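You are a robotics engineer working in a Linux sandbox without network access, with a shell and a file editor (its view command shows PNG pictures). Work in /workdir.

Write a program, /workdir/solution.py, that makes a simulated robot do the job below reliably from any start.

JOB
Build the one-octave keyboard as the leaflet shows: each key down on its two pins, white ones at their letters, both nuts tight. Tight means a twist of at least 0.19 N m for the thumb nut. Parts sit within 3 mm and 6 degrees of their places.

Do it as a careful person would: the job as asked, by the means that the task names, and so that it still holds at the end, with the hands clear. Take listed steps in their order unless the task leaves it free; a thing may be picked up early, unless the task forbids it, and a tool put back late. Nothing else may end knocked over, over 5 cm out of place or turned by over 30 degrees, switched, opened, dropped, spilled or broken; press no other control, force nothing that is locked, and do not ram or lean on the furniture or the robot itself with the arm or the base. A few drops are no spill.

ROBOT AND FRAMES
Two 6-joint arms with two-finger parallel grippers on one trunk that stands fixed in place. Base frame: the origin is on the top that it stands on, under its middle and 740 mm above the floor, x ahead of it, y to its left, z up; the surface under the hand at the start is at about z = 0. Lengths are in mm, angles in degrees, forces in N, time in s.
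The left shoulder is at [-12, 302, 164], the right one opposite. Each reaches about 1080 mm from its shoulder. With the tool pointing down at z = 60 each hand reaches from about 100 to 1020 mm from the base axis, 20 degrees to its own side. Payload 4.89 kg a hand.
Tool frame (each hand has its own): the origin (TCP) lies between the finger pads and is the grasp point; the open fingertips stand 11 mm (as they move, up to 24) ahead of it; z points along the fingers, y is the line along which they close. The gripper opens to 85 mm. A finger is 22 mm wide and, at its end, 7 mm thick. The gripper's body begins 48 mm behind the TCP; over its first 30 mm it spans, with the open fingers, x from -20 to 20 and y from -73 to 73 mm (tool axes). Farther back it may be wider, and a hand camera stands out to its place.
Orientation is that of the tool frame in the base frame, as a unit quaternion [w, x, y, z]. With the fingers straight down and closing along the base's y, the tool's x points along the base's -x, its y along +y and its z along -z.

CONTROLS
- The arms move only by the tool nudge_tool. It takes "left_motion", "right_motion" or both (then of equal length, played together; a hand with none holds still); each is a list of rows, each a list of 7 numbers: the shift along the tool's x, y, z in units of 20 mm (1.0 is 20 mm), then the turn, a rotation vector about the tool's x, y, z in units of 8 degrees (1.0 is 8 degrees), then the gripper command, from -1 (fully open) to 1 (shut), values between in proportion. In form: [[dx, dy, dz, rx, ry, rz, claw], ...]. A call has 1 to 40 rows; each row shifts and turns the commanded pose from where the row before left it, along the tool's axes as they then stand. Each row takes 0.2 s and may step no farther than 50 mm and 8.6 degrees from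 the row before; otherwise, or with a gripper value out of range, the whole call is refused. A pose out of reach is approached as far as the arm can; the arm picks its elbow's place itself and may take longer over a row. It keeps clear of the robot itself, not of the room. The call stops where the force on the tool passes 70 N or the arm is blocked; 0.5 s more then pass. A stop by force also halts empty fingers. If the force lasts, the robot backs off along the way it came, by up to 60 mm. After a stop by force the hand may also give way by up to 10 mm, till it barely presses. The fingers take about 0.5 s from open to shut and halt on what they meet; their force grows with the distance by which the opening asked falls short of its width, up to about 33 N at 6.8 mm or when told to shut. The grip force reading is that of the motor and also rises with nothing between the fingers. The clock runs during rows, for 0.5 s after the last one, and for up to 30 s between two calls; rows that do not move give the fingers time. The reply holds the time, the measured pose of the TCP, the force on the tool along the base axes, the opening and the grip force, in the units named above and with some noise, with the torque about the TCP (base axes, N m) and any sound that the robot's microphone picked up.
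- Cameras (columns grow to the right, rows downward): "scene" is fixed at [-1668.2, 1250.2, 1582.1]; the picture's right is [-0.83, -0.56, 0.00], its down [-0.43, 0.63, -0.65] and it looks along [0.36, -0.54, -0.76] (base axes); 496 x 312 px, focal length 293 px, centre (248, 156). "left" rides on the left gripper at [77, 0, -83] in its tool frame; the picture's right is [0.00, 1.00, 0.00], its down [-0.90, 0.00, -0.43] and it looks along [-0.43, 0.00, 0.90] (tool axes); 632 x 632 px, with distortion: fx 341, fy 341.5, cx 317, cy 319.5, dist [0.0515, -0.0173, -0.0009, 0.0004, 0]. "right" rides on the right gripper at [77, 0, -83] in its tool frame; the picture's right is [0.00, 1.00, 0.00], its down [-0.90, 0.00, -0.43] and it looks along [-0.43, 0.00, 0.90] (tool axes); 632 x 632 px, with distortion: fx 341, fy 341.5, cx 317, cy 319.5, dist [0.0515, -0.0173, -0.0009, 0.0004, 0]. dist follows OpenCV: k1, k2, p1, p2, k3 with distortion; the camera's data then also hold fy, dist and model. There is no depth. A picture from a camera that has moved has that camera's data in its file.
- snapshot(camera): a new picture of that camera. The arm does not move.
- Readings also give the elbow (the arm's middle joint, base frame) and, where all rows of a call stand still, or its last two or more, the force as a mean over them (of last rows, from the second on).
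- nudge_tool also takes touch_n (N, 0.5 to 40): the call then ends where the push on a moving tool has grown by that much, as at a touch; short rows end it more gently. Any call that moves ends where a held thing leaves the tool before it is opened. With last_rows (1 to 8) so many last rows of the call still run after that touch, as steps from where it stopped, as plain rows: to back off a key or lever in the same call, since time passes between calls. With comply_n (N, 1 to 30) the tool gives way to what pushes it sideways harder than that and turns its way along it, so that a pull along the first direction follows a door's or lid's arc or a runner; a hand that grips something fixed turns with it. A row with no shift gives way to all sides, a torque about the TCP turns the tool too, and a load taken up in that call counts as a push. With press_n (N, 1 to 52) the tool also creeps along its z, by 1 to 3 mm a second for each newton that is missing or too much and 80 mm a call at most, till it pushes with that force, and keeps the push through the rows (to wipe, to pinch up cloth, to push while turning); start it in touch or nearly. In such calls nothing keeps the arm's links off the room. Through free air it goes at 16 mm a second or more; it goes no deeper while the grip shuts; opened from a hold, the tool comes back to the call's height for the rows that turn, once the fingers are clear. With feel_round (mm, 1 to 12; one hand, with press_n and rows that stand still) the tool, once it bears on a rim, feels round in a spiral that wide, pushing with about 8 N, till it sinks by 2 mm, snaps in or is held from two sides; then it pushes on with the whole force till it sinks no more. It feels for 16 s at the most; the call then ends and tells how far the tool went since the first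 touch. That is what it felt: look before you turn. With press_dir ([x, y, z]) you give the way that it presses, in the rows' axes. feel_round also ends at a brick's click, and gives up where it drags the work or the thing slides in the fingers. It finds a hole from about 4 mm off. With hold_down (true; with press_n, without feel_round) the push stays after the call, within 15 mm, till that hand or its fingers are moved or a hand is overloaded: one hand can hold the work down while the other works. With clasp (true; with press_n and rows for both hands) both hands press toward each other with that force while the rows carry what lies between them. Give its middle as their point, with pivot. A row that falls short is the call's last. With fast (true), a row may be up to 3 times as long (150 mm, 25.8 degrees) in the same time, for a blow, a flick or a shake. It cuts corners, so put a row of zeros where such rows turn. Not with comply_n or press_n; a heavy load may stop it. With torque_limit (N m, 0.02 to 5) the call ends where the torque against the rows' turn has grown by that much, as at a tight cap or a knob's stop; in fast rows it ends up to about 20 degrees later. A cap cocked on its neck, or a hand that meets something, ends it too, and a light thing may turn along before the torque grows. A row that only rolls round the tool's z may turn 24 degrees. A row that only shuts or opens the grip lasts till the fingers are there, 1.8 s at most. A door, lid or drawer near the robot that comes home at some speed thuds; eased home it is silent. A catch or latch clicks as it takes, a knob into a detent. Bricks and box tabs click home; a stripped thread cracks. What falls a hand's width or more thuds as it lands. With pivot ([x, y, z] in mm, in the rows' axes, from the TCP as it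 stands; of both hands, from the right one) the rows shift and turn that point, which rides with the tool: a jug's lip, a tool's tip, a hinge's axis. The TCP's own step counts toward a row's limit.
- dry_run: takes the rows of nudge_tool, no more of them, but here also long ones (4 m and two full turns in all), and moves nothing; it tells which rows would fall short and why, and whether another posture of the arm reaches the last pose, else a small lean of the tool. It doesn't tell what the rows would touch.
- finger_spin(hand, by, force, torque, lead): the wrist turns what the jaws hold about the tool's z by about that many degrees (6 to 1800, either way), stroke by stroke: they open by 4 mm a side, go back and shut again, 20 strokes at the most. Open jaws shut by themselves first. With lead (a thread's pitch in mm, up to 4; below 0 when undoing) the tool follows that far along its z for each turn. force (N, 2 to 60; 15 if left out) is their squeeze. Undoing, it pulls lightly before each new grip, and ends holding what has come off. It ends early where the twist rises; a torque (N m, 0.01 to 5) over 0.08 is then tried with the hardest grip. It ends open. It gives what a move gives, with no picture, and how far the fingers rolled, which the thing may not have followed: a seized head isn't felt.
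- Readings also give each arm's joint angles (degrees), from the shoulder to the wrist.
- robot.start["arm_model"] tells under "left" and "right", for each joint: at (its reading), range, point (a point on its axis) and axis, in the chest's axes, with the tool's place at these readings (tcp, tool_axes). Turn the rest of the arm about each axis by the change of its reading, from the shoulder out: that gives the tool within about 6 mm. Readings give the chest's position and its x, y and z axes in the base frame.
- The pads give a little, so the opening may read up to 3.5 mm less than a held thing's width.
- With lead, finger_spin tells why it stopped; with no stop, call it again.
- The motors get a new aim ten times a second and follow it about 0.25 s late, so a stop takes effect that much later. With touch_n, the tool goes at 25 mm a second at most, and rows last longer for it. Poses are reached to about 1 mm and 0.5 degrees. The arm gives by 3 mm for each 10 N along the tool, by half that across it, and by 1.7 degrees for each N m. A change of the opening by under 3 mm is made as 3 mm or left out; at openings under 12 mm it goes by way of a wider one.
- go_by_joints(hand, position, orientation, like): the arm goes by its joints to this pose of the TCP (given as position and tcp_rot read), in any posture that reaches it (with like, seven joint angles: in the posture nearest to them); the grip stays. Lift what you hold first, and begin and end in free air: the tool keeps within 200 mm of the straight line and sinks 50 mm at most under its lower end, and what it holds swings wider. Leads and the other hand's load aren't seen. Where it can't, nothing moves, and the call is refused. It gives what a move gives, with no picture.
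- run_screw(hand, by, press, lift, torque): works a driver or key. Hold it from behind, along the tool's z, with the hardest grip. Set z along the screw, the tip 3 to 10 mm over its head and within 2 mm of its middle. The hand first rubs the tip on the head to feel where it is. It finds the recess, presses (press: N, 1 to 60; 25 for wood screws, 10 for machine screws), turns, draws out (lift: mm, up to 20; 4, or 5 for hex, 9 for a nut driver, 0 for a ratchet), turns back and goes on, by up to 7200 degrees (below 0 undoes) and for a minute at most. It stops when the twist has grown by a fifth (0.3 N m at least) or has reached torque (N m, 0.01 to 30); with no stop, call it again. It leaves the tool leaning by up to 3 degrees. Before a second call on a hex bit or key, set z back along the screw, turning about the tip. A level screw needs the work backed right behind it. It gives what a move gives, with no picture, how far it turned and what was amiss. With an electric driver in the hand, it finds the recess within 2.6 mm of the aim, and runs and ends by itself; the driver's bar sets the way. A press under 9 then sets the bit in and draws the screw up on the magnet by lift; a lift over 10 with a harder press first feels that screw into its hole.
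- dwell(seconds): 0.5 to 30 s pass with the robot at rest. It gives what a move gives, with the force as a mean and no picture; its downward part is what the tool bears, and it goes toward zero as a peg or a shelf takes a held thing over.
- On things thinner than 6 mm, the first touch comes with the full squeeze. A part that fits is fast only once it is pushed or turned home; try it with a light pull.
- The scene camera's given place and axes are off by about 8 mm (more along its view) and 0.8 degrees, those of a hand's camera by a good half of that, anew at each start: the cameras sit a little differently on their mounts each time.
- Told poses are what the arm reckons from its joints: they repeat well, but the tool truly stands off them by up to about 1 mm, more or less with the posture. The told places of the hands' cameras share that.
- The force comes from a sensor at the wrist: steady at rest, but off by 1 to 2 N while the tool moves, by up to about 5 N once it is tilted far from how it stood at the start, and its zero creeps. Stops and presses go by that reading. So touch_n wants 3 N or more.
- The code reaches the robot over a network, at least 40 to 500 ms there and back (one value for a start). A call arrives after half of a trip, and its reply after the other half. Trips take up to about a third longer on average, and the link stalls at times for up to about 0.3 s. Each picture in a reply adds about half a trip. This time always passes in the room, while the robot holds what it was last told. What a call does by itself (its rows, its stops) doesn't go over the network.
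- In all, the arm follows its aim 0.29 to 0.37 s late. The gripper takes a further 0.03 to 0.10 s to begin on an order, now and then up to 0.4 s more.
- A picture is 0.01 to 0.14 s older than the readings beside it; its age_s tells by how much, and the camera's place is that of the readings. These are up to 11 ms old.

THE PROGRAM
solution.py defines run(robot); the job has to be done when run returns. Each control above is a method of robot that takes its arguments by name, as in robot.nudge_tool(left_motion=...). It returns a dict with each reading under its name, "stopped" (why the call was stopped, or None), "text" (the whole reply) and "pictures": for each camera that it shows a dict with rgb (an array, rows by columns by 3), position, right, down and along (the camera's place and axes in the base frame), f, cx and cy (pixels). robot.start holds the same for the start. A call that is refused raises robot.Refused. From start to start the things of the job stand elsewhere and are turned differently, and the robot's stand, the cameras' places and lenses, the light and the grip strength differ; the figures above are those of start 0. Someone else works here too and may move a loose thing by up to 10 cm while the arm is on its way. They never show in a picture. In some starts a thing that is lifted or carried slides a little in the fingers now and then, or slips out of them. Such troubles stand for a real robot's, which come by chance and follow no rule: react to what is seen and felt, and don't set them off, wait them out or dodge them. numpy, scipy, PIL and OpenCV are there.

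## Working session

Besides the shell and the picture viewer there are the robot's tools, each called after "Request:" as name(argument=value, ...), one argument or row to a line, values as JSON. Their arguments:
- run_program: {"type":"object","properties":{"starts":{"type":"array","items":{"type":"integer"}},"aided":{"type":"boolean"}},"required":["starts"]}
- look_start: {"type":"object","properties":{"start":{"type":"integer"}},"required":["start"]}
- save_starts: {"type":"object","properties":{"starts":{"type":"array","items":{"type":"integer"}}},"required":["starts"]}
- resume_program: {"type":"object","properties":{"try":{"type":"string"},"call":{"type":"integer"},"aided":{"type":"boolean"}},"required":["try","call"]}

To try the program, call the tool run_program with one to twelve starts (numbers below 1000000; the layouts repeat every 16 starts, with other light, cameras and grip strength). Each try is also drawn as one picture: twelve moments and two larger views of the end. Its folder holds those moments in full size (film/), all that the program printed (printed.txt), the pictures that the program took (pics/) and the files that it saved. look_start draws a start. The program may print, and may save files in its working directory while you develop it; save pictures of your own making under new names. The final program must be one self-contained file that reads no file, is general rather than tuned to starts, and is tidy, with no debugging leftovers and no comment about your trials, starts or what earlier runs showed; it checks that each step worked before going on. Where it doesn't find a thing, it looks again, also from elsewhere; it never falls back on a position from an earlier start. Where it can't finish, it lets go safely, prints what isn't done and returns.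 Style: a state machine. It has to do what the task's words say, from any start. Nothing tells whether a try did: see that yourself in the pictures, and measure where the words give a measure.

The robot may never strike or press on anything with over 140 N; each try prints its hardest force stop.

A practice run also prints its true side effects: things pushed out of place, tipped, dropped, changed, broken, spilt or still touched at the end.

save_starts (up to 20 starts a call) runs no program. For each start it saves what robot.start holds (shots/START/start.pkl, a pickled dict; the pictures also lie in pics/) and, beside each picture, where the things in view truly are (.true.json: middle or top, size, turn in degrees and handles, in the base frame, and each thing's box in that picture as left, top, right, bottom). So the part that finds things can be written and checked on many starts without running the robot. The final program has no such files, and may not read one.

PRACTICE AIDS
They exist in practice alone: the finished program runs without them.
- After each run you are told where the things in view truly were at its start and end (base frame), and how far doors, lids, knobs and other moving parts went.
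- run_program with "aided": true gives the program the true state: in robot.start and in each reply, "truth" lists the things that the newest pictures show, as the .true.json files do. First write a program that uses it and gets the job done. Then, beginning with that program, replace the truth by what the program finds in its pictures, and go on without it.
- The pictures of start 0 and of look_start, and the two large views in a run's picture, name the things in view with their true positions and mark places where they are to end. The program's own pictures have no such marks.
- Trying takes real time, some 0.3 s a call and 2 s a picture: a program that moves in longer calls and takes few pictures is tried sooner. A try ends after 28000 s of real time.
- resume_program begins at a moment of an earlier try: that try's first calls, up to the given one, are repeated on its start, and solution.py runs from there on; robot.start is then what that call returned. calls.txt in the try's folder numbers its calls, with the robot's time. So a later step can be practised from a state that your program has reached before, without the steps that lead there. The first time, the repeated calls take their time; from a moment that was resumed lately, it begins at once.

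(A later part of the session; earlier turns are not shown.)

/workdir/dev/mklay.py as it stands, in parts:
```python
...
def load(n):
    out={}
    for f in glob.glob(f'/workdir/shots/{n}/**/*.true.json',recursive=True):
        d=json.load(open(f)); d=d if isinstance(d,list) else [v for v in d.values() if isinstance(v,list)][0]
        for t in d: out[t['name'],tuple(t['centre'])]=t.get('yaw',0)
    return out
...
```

View /workdir/runs/031_start718/film.png

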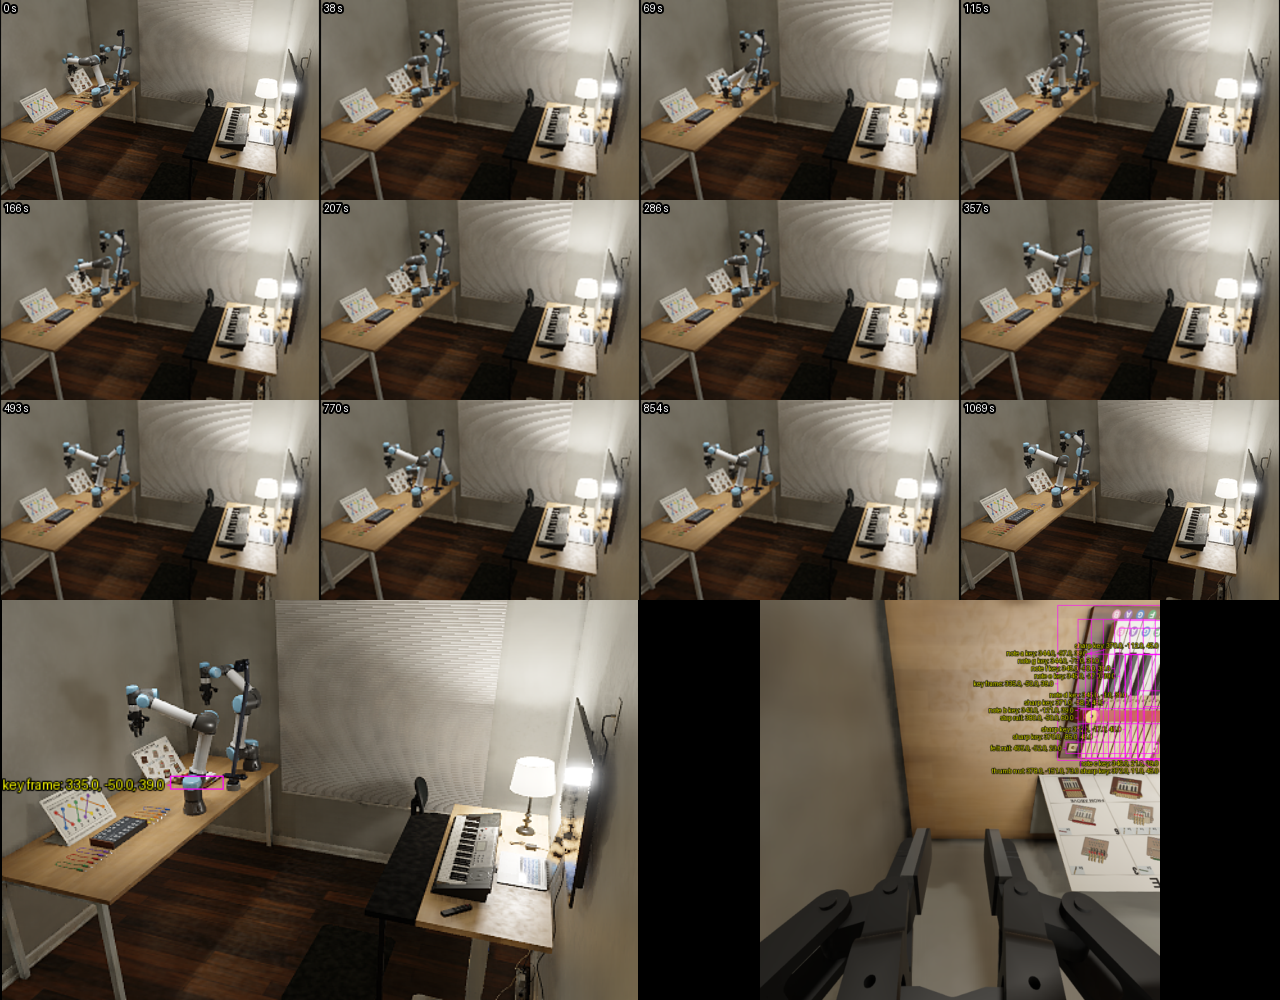

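```bash
cd /workdir && cat > /tmp/m2.py <<'E'
import glob,os,cv2,json,numpy as np
ims=[]
for d in sorted(glob.glob('/workdir/runs/031_*')):
    fs=sorted(glob.glob(d+'/pics/*.png'),key=lambda f:int(os.path.basename(f).split('_')[0]))
    print(d[-3:],[(os.path.basename(f)[:-4],np.round(json.load(open(f[:-4]+'.json'))['position']).astype(int).tolist()) for f in fs[-4:]])
    im=cv2.imread(fs[-2])[0:420,0:560]; im=cv2.resize(im,None,fx=.85,fy=.85,interpolation=cv2.INTER_AREA)
    cv2.putText(im,d[-3:],(5,22),0,.8,(0,0,255),2); ims.append(im)
cv2.imwrite('/workdir/v/s2.png',np.vstack([np.hstack(ims[i:i+4]) for i in range(0,len(ims),4)]))
E
python3 /tmp/m2.py; sed -n '/def inspect/,/^    def [a-z]*(self):$/p' solution.py | head -50; grep -n "    def " solution.py | tail -25
```

```text
704 [('628_right', [230, 86, 214]), ('631_right', [278, -177, 216]), ('651_right', [261, 6, 283]), ('654_right', [259, -154, 283])]
705 [('561_right', [-37, -159, 215]), ('564_right', [268, -395, 216]), ('585_right', [254, -215, 283]), ('588_right', [254, -374, 283])]
707 [('530_right', [-28, -128, 215]), ('533_right', [322, -289, 216]), ('556_right', [304, -107, 283]), ('559_right', [304, -267, 283])]
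708 [('609_right', [275, 143, 214]), ('612_right', [319, -192, 215]), ('633_right', [304, -12, 284]), ('636_right', [303, -172, 283])]
710 [('583_right', [-1, 132, 215]), ('586_right', [316, -124, 215]), ('609_right', [302, 58, 284]), ('612_right', [301, -102, 283])]
711 [('555_right', [272, -11, 215]), ('558_right', [328, -489, 214]), ('579_right', [301, -302, 283]), ('582_right', [300, -462, 283])]
712 [('556_right', [100, -46, 215]), ('559_right', [297, -391, 215]), ('580_right', [280, -210, 282]), ('583_right', [280, -371, 283])]
713 [('581_right', [254, -36, 215]), ('584_right', [306, -575, 216]), ('608_right', [282, -392, 283]), ('611_right', [282, -552, 283])]
715 [('553_right', [151, 118, 215]), ('557_right', [300, -178, 214]), ('577_right', [286, 2, 282]), ('580_right', [285, -158, 283])]
716 [('710_right', [269, 1, 215]), ('713_right', [312, -376, 215]), ('784_right', [299, -194, 283]), ('787_right', [297, -355, 283])]
718 [('630_right', [258, 106, 216]), ('633_right', [302, -148, 215]), ('658_right', [288, 32, 282]), ('661_right', [287, -127, 282])]
719 [('599_right', [76, 29, 215]), ('602_right', [310, -284, 215]), ('623_right', [300, -105, 283]), ('626_right', [299, -266, 283])]
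    def inspect(self):
        """Looks at the keyboard from both sides and sees which parts are down on their seats."""
        views = self.rig.look_around(*apply(self.frame.pose, (15, 0, 0))[:2], 200, ((0, 80), (0, -80)))
        frame = self.follow_frame(views)
        filled = [seat for seat in self.seats if seat.filled]
        for seat in filled:
            if seat.kind == "stop rail" and seat.down and filled[-1].kind == "nut":     # the nuts show its height
                continue
            place = frame @ seat.pose
            part, rest = Thing(seat.shape, place), Thing(assembly([s for s in filled if s is not seat]), frame)
            quality, share = fit(views, part, [rest], SEATED, (7, 4, 2.5))
            heights = seat.heights(inv(place) @ part.pose)
            if share < 0.25 and seat.down:
                continue
            if quality < 0.4 or not seat.takes(part, self.frame):
                self.fill(seat, False)
                self.lost.append(part)
                continue
            seat.down = heights.max() < 2.8
            seat.tight &= seat.down
            seat.high_spot = seat.spots[heights.argmax()] + (0, 0, heights.max())
        return self.press if not self.lost and self.standing_up() else self.choose

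    def press(self):
1542:    def survey(self):
1565:    def choose(self):
1581:    def locate(self):
1590:    def search(self):
1607:    def plan(self):
1621:    def drag(self):
1644:    def press_below(self, arm, above, path, force):
1652:    def pick(self):
1688:    def hand_over(self):
1714:    def turn_over(self):
1718:        def tool(place, height, tilt, aside=0, deep=0):
1743:    def lay(self, tool):
1748:    def put_down(self):
1761:    def carry(self):
1775:    def insert(self):
1799:    def withdraw(self):
1805:    def find_thread(self):
1815:    def inspect(self):
1838:    def press(self):
1850:    def return_to_nut(self):
1863:    def spin(self):
1875:    def tighten(self):
1892:    def recover(self):
1901:    def let_down(self):
1912:    def run(self):
```

View /workdir/v/s2.png

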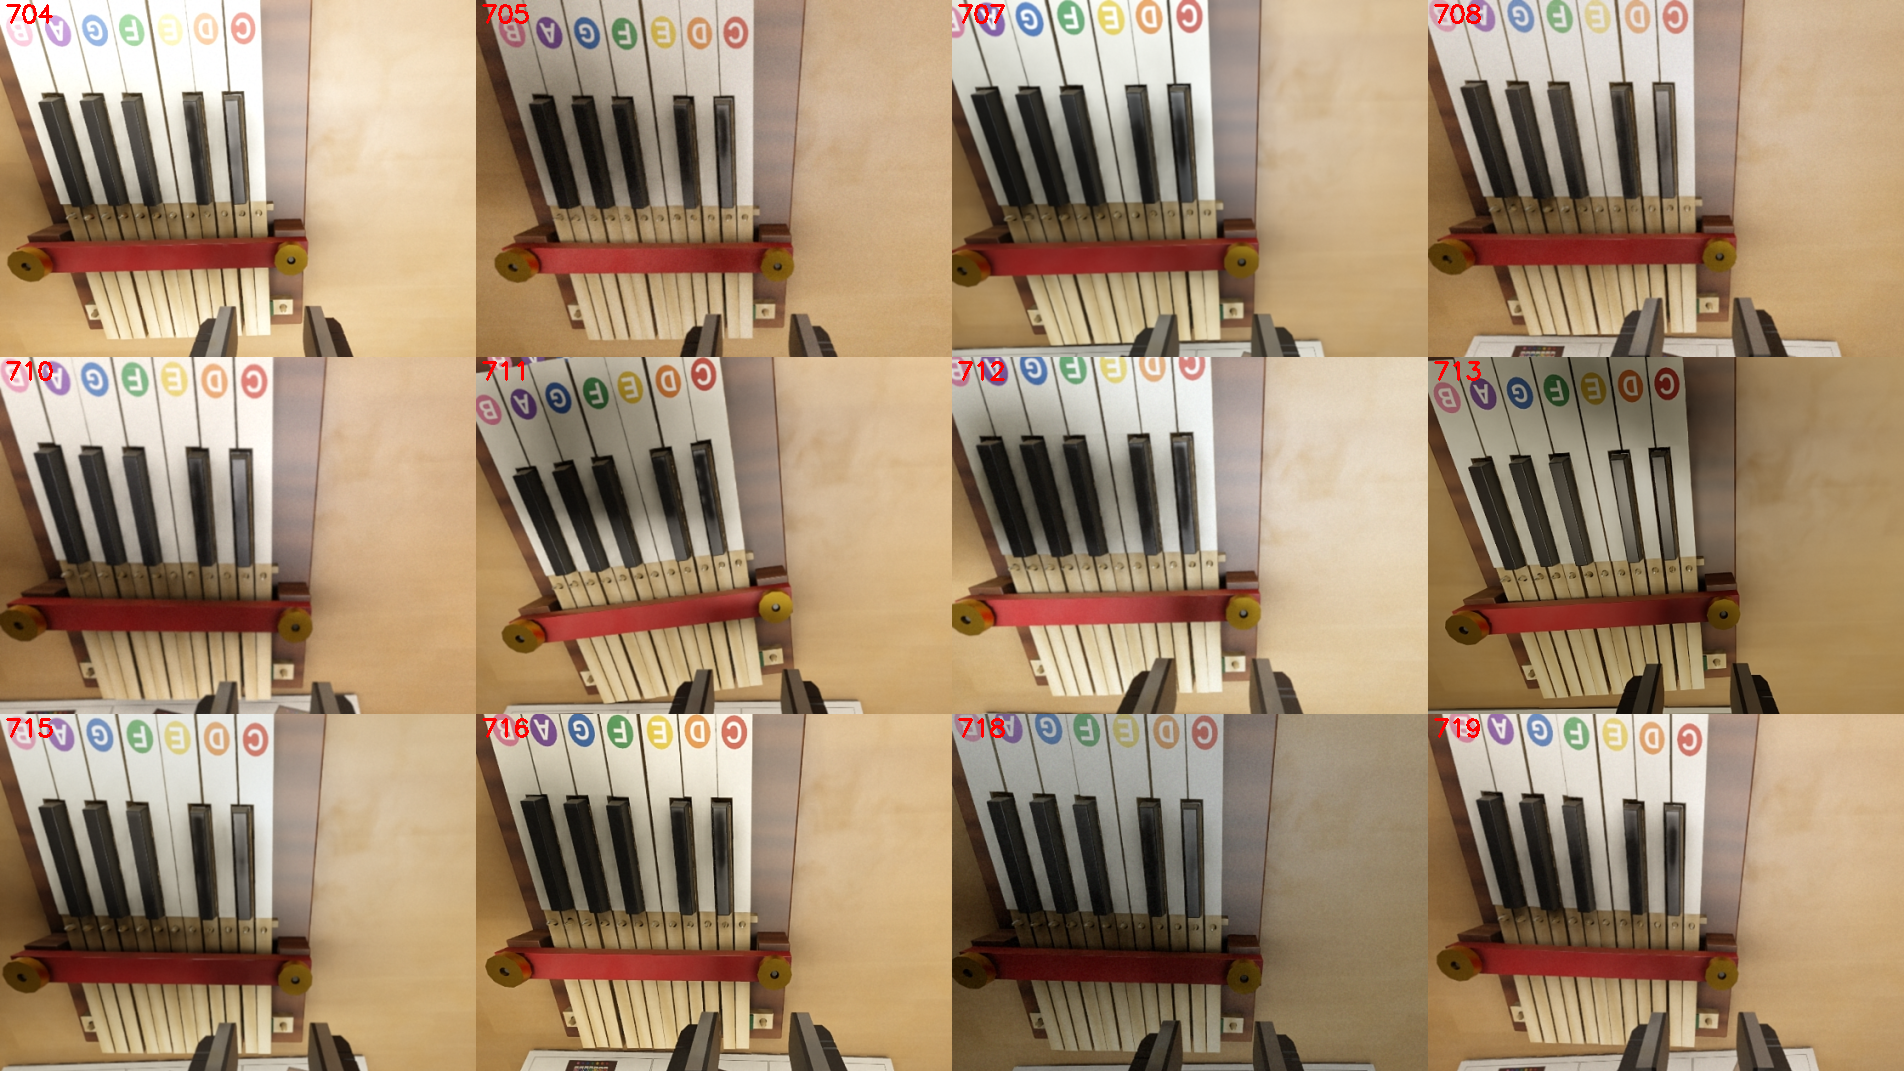

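```bash
cd /workdir && cat > /tmp/m3.py <<'E'
import glob,os,cv2,json,numpy as np
for s in ('708','716','718'):
    d=f'/workdir/runs/031_start{s}'
    fs=sorted(glob.glob(d+'/pics/*.png'),key=lambda f:int(os.path.basename(f).split('_')[0]))
    calls=[l.split() for l in open(d+'/calls.txt')]
    print(s,len(fs),len(calls))
    print(' '.join(f"{os.path.basename(f)[:-4]}:{np.round(json.load(open(f[:-4]+'.json'))['position']).astype(int).tolist()}".replace(' ','') for f in fs if 'scene' not in f))
    print([c[0] for c in calls if c[-1]=='finger_spin'])
E
python3 /tmp/m3.py
```

```text
708 124 586
000_left:[397,6,338] 000_right:[273,-438,353] 007_right:[252,-280,403] 011_right:[248,-97,243] 016_right:[310,-189,243] 020_right:[343,-97,214] 025_right:[309,-6,243] 029_right:[233,-277,403] 034_right:[232,-458,403] 041_left:[255,-95,242] 046_left:[316,-188,242] 050_left:[350,-94,212] 055_left:[315,-2,242] 059_left:[232,101,402] 064_left:[233,281,402] 070_left:[262,305,146] 075_left:[262,306,215] 079_left:[471,-4,214] 082_left:[472,-5,128] 091_left:[305,-16,281] 094_left:[304,-176,281] 100_left:[270,246,145] 105_left:[269,247,215] 109_left:[350,-35,215] 115_left:[353,-33,140] 122_left:[305,-15,282] 126_left:[305,-175,282] 132_left:[311,155,145] 136_left:[311,158,214] 140_left:[353,-63,214] 145_left:[354,-62,142] 153_left:[304,-15,281] 156_left:[303,-175,282] 162_left:[348,197,145] 167_left:[348,197,214] 170_left:[353,-104,215] 176_left:[352,-103,140] 183_left:[304,-15,281] 187_left:[304,-175,282] 195_right:[325,120,146] 199_right:[326,123,215] 202_right:[352,-129,215] 206_right:[351,-130,141] 213_right:[306,-14,283] 216_right:[305,-174,283] 222_right:[279,71,147] 226_right:[277,71,216] 230_right:[311,-156,216] 233_right:[312,-157,140] 240_right:[305,-14,283] 243_right:[304,-174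,282] 249_right:[313,-287,151] 253_right:[312,-286,220] 256_right:[347,-19,225] 261_right:[346,-19,153] 268_right:[304,-12,282] 271_right:[305,-173,283] 277_right:[293,-468,149] 281_right:[293,-474,219] 284_right:[346,-46,221] 289_right:[346,-48,152] 296_right:[304,-13,282] 299_right:[304,-172,282] 304_right:[338,-391,150] 309_right:[336,-390,219] 312_right:[344,-76,224] 317_right:[347,-76,152] 325_right:[305,-13,284] 328_right:[305,-173,283] 333_right:[272,-240,150] 337_right:[272,-239,219] 340_right:[306,-90,223] 345_right:[308,-89,153] 352_right:[304,-14,283] 355_right:[304,-174,282] 359_right:[106,-509,402] 365_right:[214,-542,148] 372_right:[204,-536,312] 375_right:[204,-396,313] 378_right:[290,-466,313] 384_right:[274,-523,151] 388_right:[274,-523,219] 391_right:[346,-116,225] 398_right:[348,-116,152] 405_right:[304,-14,282] 408_right:[305,-174,282] 413_right:[366,-340,150] 418_right:[367,-302,219] 421_right:[347,-143,224] 425_right:[347,-143,152] 432_right:[304,-14,283] 435_right:[305,-174,283] 440_right:[308,-451,150] 445_right:[309,-452,219] 448_right:[348,-168,225] 452_right:[348,-170,152] 459_right:[305,-14,282] 462_right:[304,-173,283] 470_left:[394,366,146] 474_left:[393,367,215] 477_left:[396,-4,215] 481_left:[396,-6,162] 488_left:[303,-14,281] 491_left:[305,-175,283] 496_left:[64,75,145] 500_left:[64,78,213] 503_left:[319,5,213] 526_left:[304,-14,282] 529_left:[303,-174,282] 536_right:[137,136,145] 546_right:[136,42,313] 549_right:[136,182,312] 552_right:[222,112,314] 560_left:[256,45,146] 564_left:[256,44,214] 591_left:[275,71,312] 594_left:[274,211,313] 597_left:[359,141,312] 604_right:[274,142,146] 609_right:[275,143,214] 612_right:[319,-192,215] 633_right:[304,-12,284] 636_right:[303,-172,283]
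['463', '465', '467', '566', '568', '570']
716 118 726
000_left:[484,-5,425] 000_right:[76,-668,438] 009_right:[252,-280,403] 014_right:[241,-272,244] 019_right:[303,-364,242] 023_right:[337,-272,213] 028_right:[301,-180,242] 033_right:[232,-453,402] 038_right:[232,-632,403] 047_left:[250,-278,242] 052_left:[310,-371,241] 057_left:[344,-279,212] 062_left:[309,-186,242] 067_left:[232,-73,402] 072_left:[232,107,402] 079_right:[122,-149,402] 086_right:[153,-108,146] 098_right:[122,-167,316] 101_right:[122,-28,316] 105_right:[206,-98,316] 112_right:[133,-100,147] 116_right:[133,-99,215] 120_right:[466,-365,214] 125_right:[465,-367,126] 133_right:[300,-197,283] 137_right:[299,-357,283] 143_right:[312,-83,147] 147_right:[311,-83,215] 151_right:[346,-216,216] 156_right:[348,-217,140] 164_right:[299,-199,282] 167_right:[300,-358,283] 173_right:[321,-39,146] 178_right:[321,-40,215] 181_right:[346,-244,216] 184_right:[346,-244,139] 192_right:[298,-198,281] 195_right:[299,-358,282] 201_right:[322,-117,147] 205_right:[322,-117,215] 209_right:[345,-286,215] 212_right:[346,-286,140] 219_right:[298,-198,283] 223_right:[299,-358,282] 228_right:[376,2,146] 233_right:[384,36,216] 236_right:[344,-312,216] 239_right:[344,-313,140] 247_right:[298,-197,283] 250_right:[299,-358,282] 254_right:[253,-278,403] 260_right:[388,57,146] 264_right:[389,93,215] 267_right:[305,-340,218] 273_right:[305,-340,144] 280_right:[298,-198,283] 283_right:[299,-358,283] 289_right:[310,-488,151] 293_right:[309,-489,220] 296_right:[342,-203,225] 301_right:[343,-203,152] 308_right:[298,-197,282] 311_right:[299,-357,283] 316_right:[279,-728,151] 321_right:[279,-728,220] 324_right:[343,-229,225] 330_right:[342,-230,152] 338_right:[298,-199,283] 341_right:[299,-358,282] 346_right:[324,-587,150] 350_right:[324,-587,219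] 354_right:[340,-259,224] 360_right:[340,-259,152] 367_right:[299,-198,283] 371_right:[300,-359,283] 376_right:[304,-438,152] 380_right:[303,-438,219] 383_right:[341,-273,225] 390_right:[341,-273,152] 397_right:[299,-199,283] 400_right:[299,-358,283] 405_right:[365,-753,150] 410_right:[382,-730,219] 413_right:[300,-298,225] 417_right:[301,-299,152] 424_right:[298,-198,283] 427_right:[299,-358,282] 433_right:[294,-540,150] 437_right:[295,-539,219] 440_right:[340,-326,224] 446_right:[340,-327,152] 453_right:[298,-197,281] 457_right:[298,-357,283] 462_right:[388,-646,150] 466_right:[388,-612,219] 469_right:[339,-353,224] 475_right:[340,-354,152] 483_right:[297,-198,283] 486_right:[299,-358,282] 491_right:[398,176,146] 495_right:[399,210,215] 499_right:[391,-189,215] 504_right:[393,-188,164] 511_right:[299,-198,283] 514_right:[298,-358,283] 519_right:[-69,-164,147] 524_right:[-70,-166,215] 527_right:[316,-177,214] 682_right:[298,-196,283] 685_right:[298,-357,283] 690_right:[36,-157,81] 694_right:[42,-177,156] 706_right:[269,-3,146] 710_right:[269,1,215] 713_right:[312,-376,215] 784_right:[299,-194,283] 787_right:[297,-355,283]
['478', '480', '482', '657', '659', '661']
718 128 611
000_left:[562,101,356] 000_right:[353,-413,381] 008_right:[252,-281,403] 012_right:[234,-49,243] 017_right:[296,-141,242] 022_right:[330,-50,213] 026_right:[296,44,242] 031_right:[232,-229,403] 035_right:[232,-409,402] 043_left:[237,-49,242] 047_left:[298,-141,242] 052_left:[333,-49,212] 056_left:[298,43,242] 061_left:[233,151,401] 065_left:[232,331,402] 072_left:[344,358,129] 077_left:[406,359,198] 081_left:[456,52,208] 086_left:[458,59,103] 094_left:[290,30,283] 097_left:[290,-129,282] 103_left:[275,261,147] 108_left:[273,263,215] 112_left:[336,12,214] 118_left:[339,11,143] 125_left:[289,29,281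] 129_left:[288,-131,282] 134_left:[278,197,145] 146_left:[237,129,313] 149_left:[237,269,312] 152_left:[322,200,312] 158_left:[326,156,146] 162_left:[324,155,215] 166_left:[337,-17,215] 169_left:[337,-17,140] 177_left:[289,30,282] 180_left:[290,-131,283] 186_left:[306,116,146] 190_left:[306,117,216] 194_left:[337,-58,214] 197_left:[337,-58,140] 204_left:[290,30,283] 208_left:[290,-130,282] 213_left:[259,198,147] 218_left:[259,197,214] 221_left:[314,-85,214] 226_left:[314,-86,140] 234_left:[289,30,282] 237_left:[289,-130,283] 243_left:[403,293,145] 247_left:[403,326,215] 250_left:[334,-112,215] 256_left:[341,-112,145] 263_left:[288,29,281] 267_left:[289,-130,282] 274_right:[293,-240,151] 279_right:[292,-239,219] 282_right:[331,26,225] 288_right:[331,27,152] 296_right:[287,30,283] 299_right:[288,-129,282] 304_right:[310,-439,150] 308_right:[310,-440,219] 312_right:[330,-2,226] 318_right:[331,-1,152] 325_right:[287,31,283] 328_right:[287,-128,282] 334_right:[371,-342,150] 338_right:[372,-307,220] 341_right:[330,-30,224] 346_right:[330,-30,152] 353_right:[288,32,284] 356_right:[288,-128,283] 361_right:[311,-215,148] 370_right:[244,-265,313] 373_right:[243,-124,313] 376_right:[328,-195,313] 381_right:[343,-190,150] 385_right:[343,-190,219] 389_right:[363,-44,226] 395_right:[363,-45,153] 402_right:[287,30,283] 405_right:[287,-129,282] 410_right:[260,-491,150] 415_right:[262,-499,220] 418_right:[329,-71,225] 422_right:[330,-71,152] 429_right:[288,32,282] 433_right:[288,-128,283] 438_right:[310,-289,150] 442_right:[311,-291,220] 445_right:[329,-98,225] 449_right:[329,-98,152] 457_right:[287,31,282] 460_right:[288,-129,282] 465_right:[324,-400,150] 469_right:[323,-399,219] 472_right:[329,-124,224] 477_right:[329,-125,151] 484_right:[288,32,283] 487_right:[288,-130,283] 494_left:[416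,401,145] 498_left:[417,400,214] 502_left:[382,68,212] 507_left:[382,69,185] 511_left:[382,67,216] 515_left:[383,68,162] 522_left:[290,31,282] 525_left:[289,-130,282] 533_right:[98,118,146] 537_right:[98,114,215] 540_right:[304,50,215] 564_right:[289,32,283] 567_right:[288,-128,283] 573_left:[123,-151,402] 579_right:[123,101,402] 587_left:[87,169,169] 591_left:[88,188,246] 604_right:[259,120,147] 615_right:[258,50,313] 618_right:[257,190,312] 621_right:[343,120,313] 626_right:[258,113,146] 630_right:[258,106,216] 633_right:[302,-148,215] 658_right:[288,32,282] 661_right:[287,-127,282]
['500', '502', '504', '589', '591', '593']
```

```bash
cd /workdir && cat > /tmp/m4.py <<'E'
import cv2,numpy as np
L=[('708','536_right'),('708','552_right'),('708','560_left'),('708','604_right'),
('716','086_right'),('716','101_right'),('716','112_right'),('716','690_right'),
('718','134_left'),('718','152_left'),('718','361_right'),('718','376_right'),
('718','587_left'),('718','604_right'),('718','621_right'),('718','626_right')]
ims=[]
for s,n in L:
    im=cv2.imread(f'/workdir/runs/031_start{s}/pics/{n}.png')[:480]; im=cv2.resize(im,None,fx=.7,fy=.7,interpolation=cv2.INTER_AREA)
    cv2.putText(im,s+' '+n,(5,22),0,.7,(0,0,255),2); ims.append(im)
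cv2.imwrite('/workdir/v/s3.png',np.vstack([np.hstack(ims[i:i+4]) for i in range(0,len(ims),4)]))
E
python3 /tmp/m4.py; python3 -c "import ast;ast.parse(open('/workdir/solution.py').read());print('ok')"; cmp solution.py runs/031_start718/solution.py && echo "same as tried"
```

```text
ok
same as tried
```

View /workdir/v/s3.png

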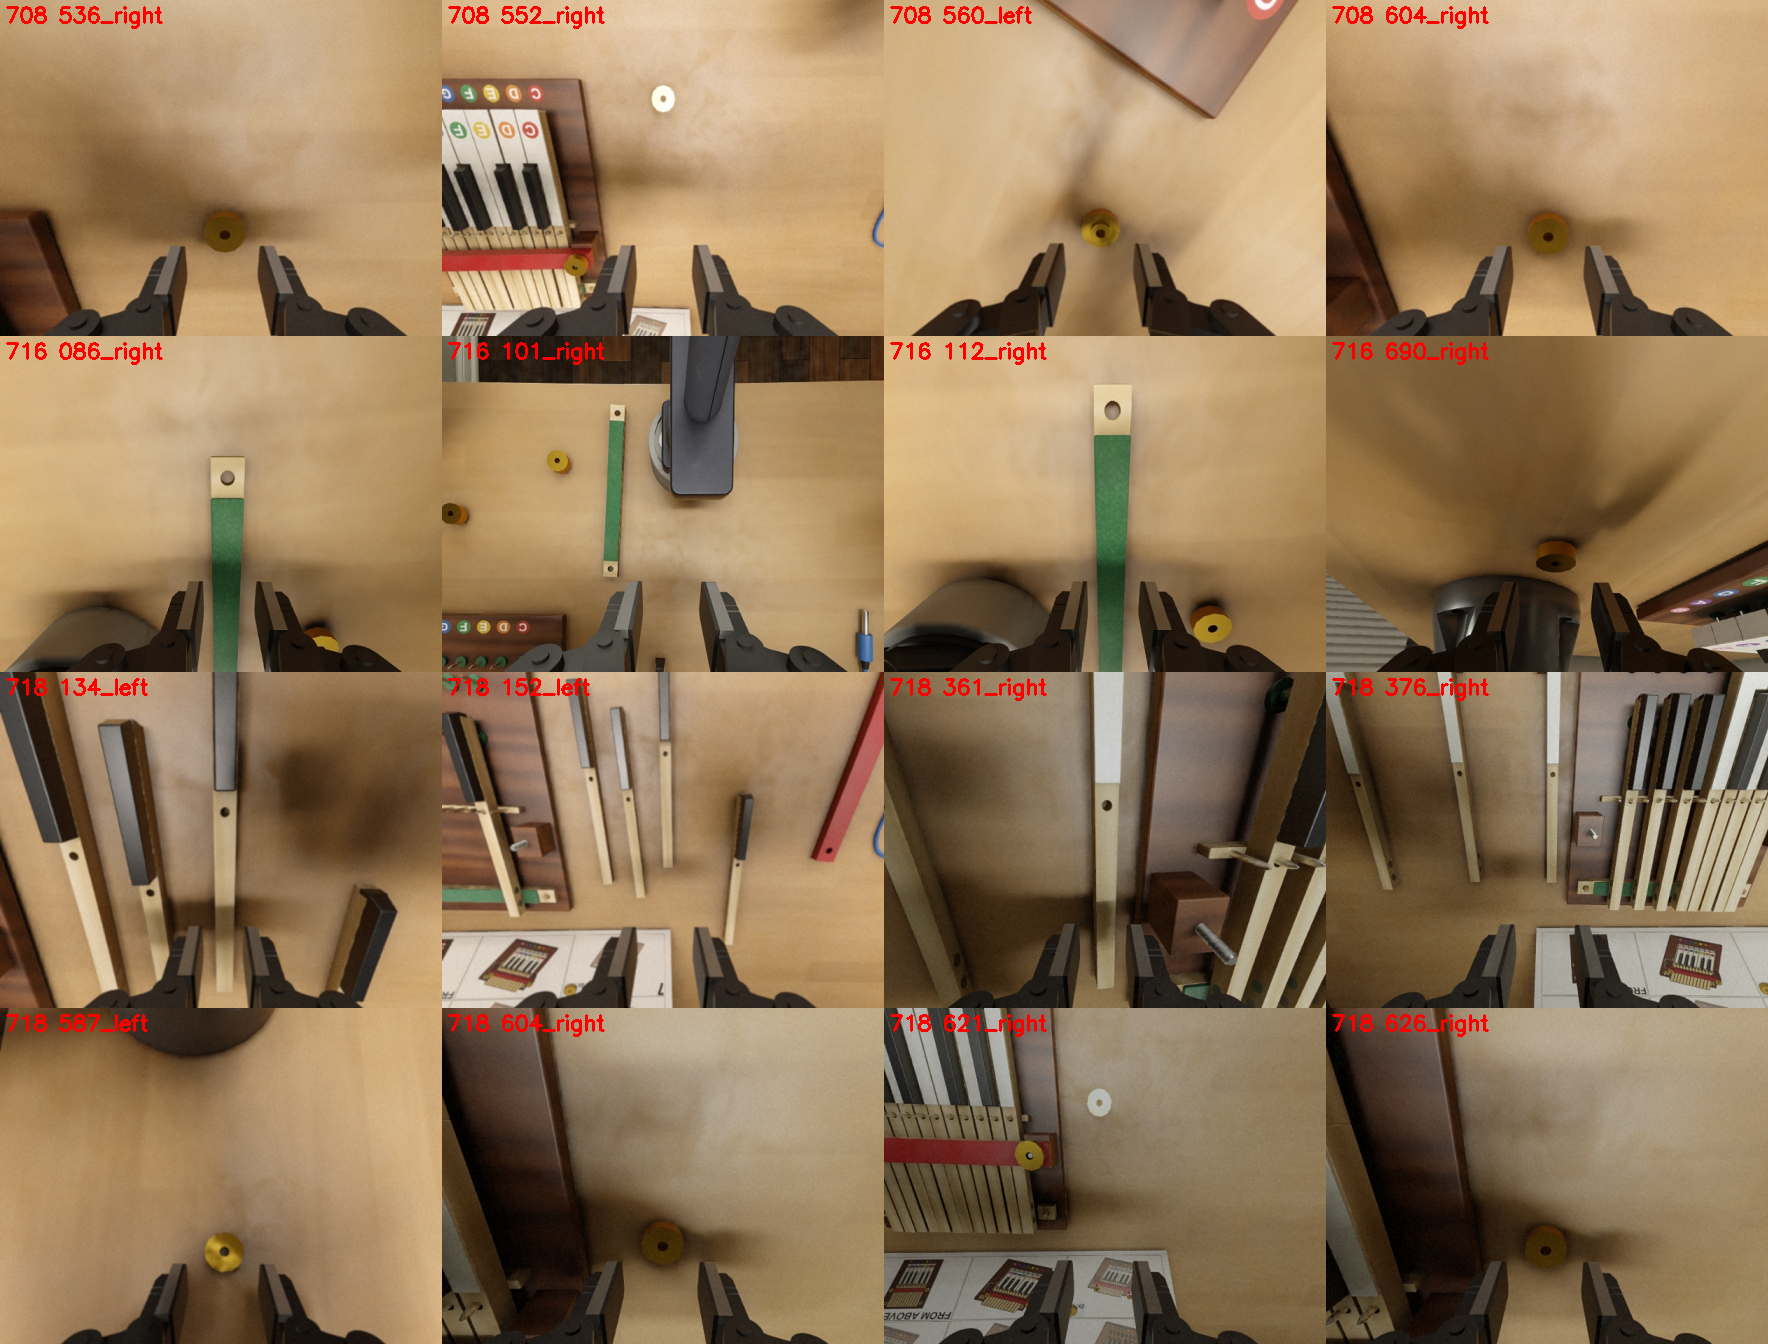

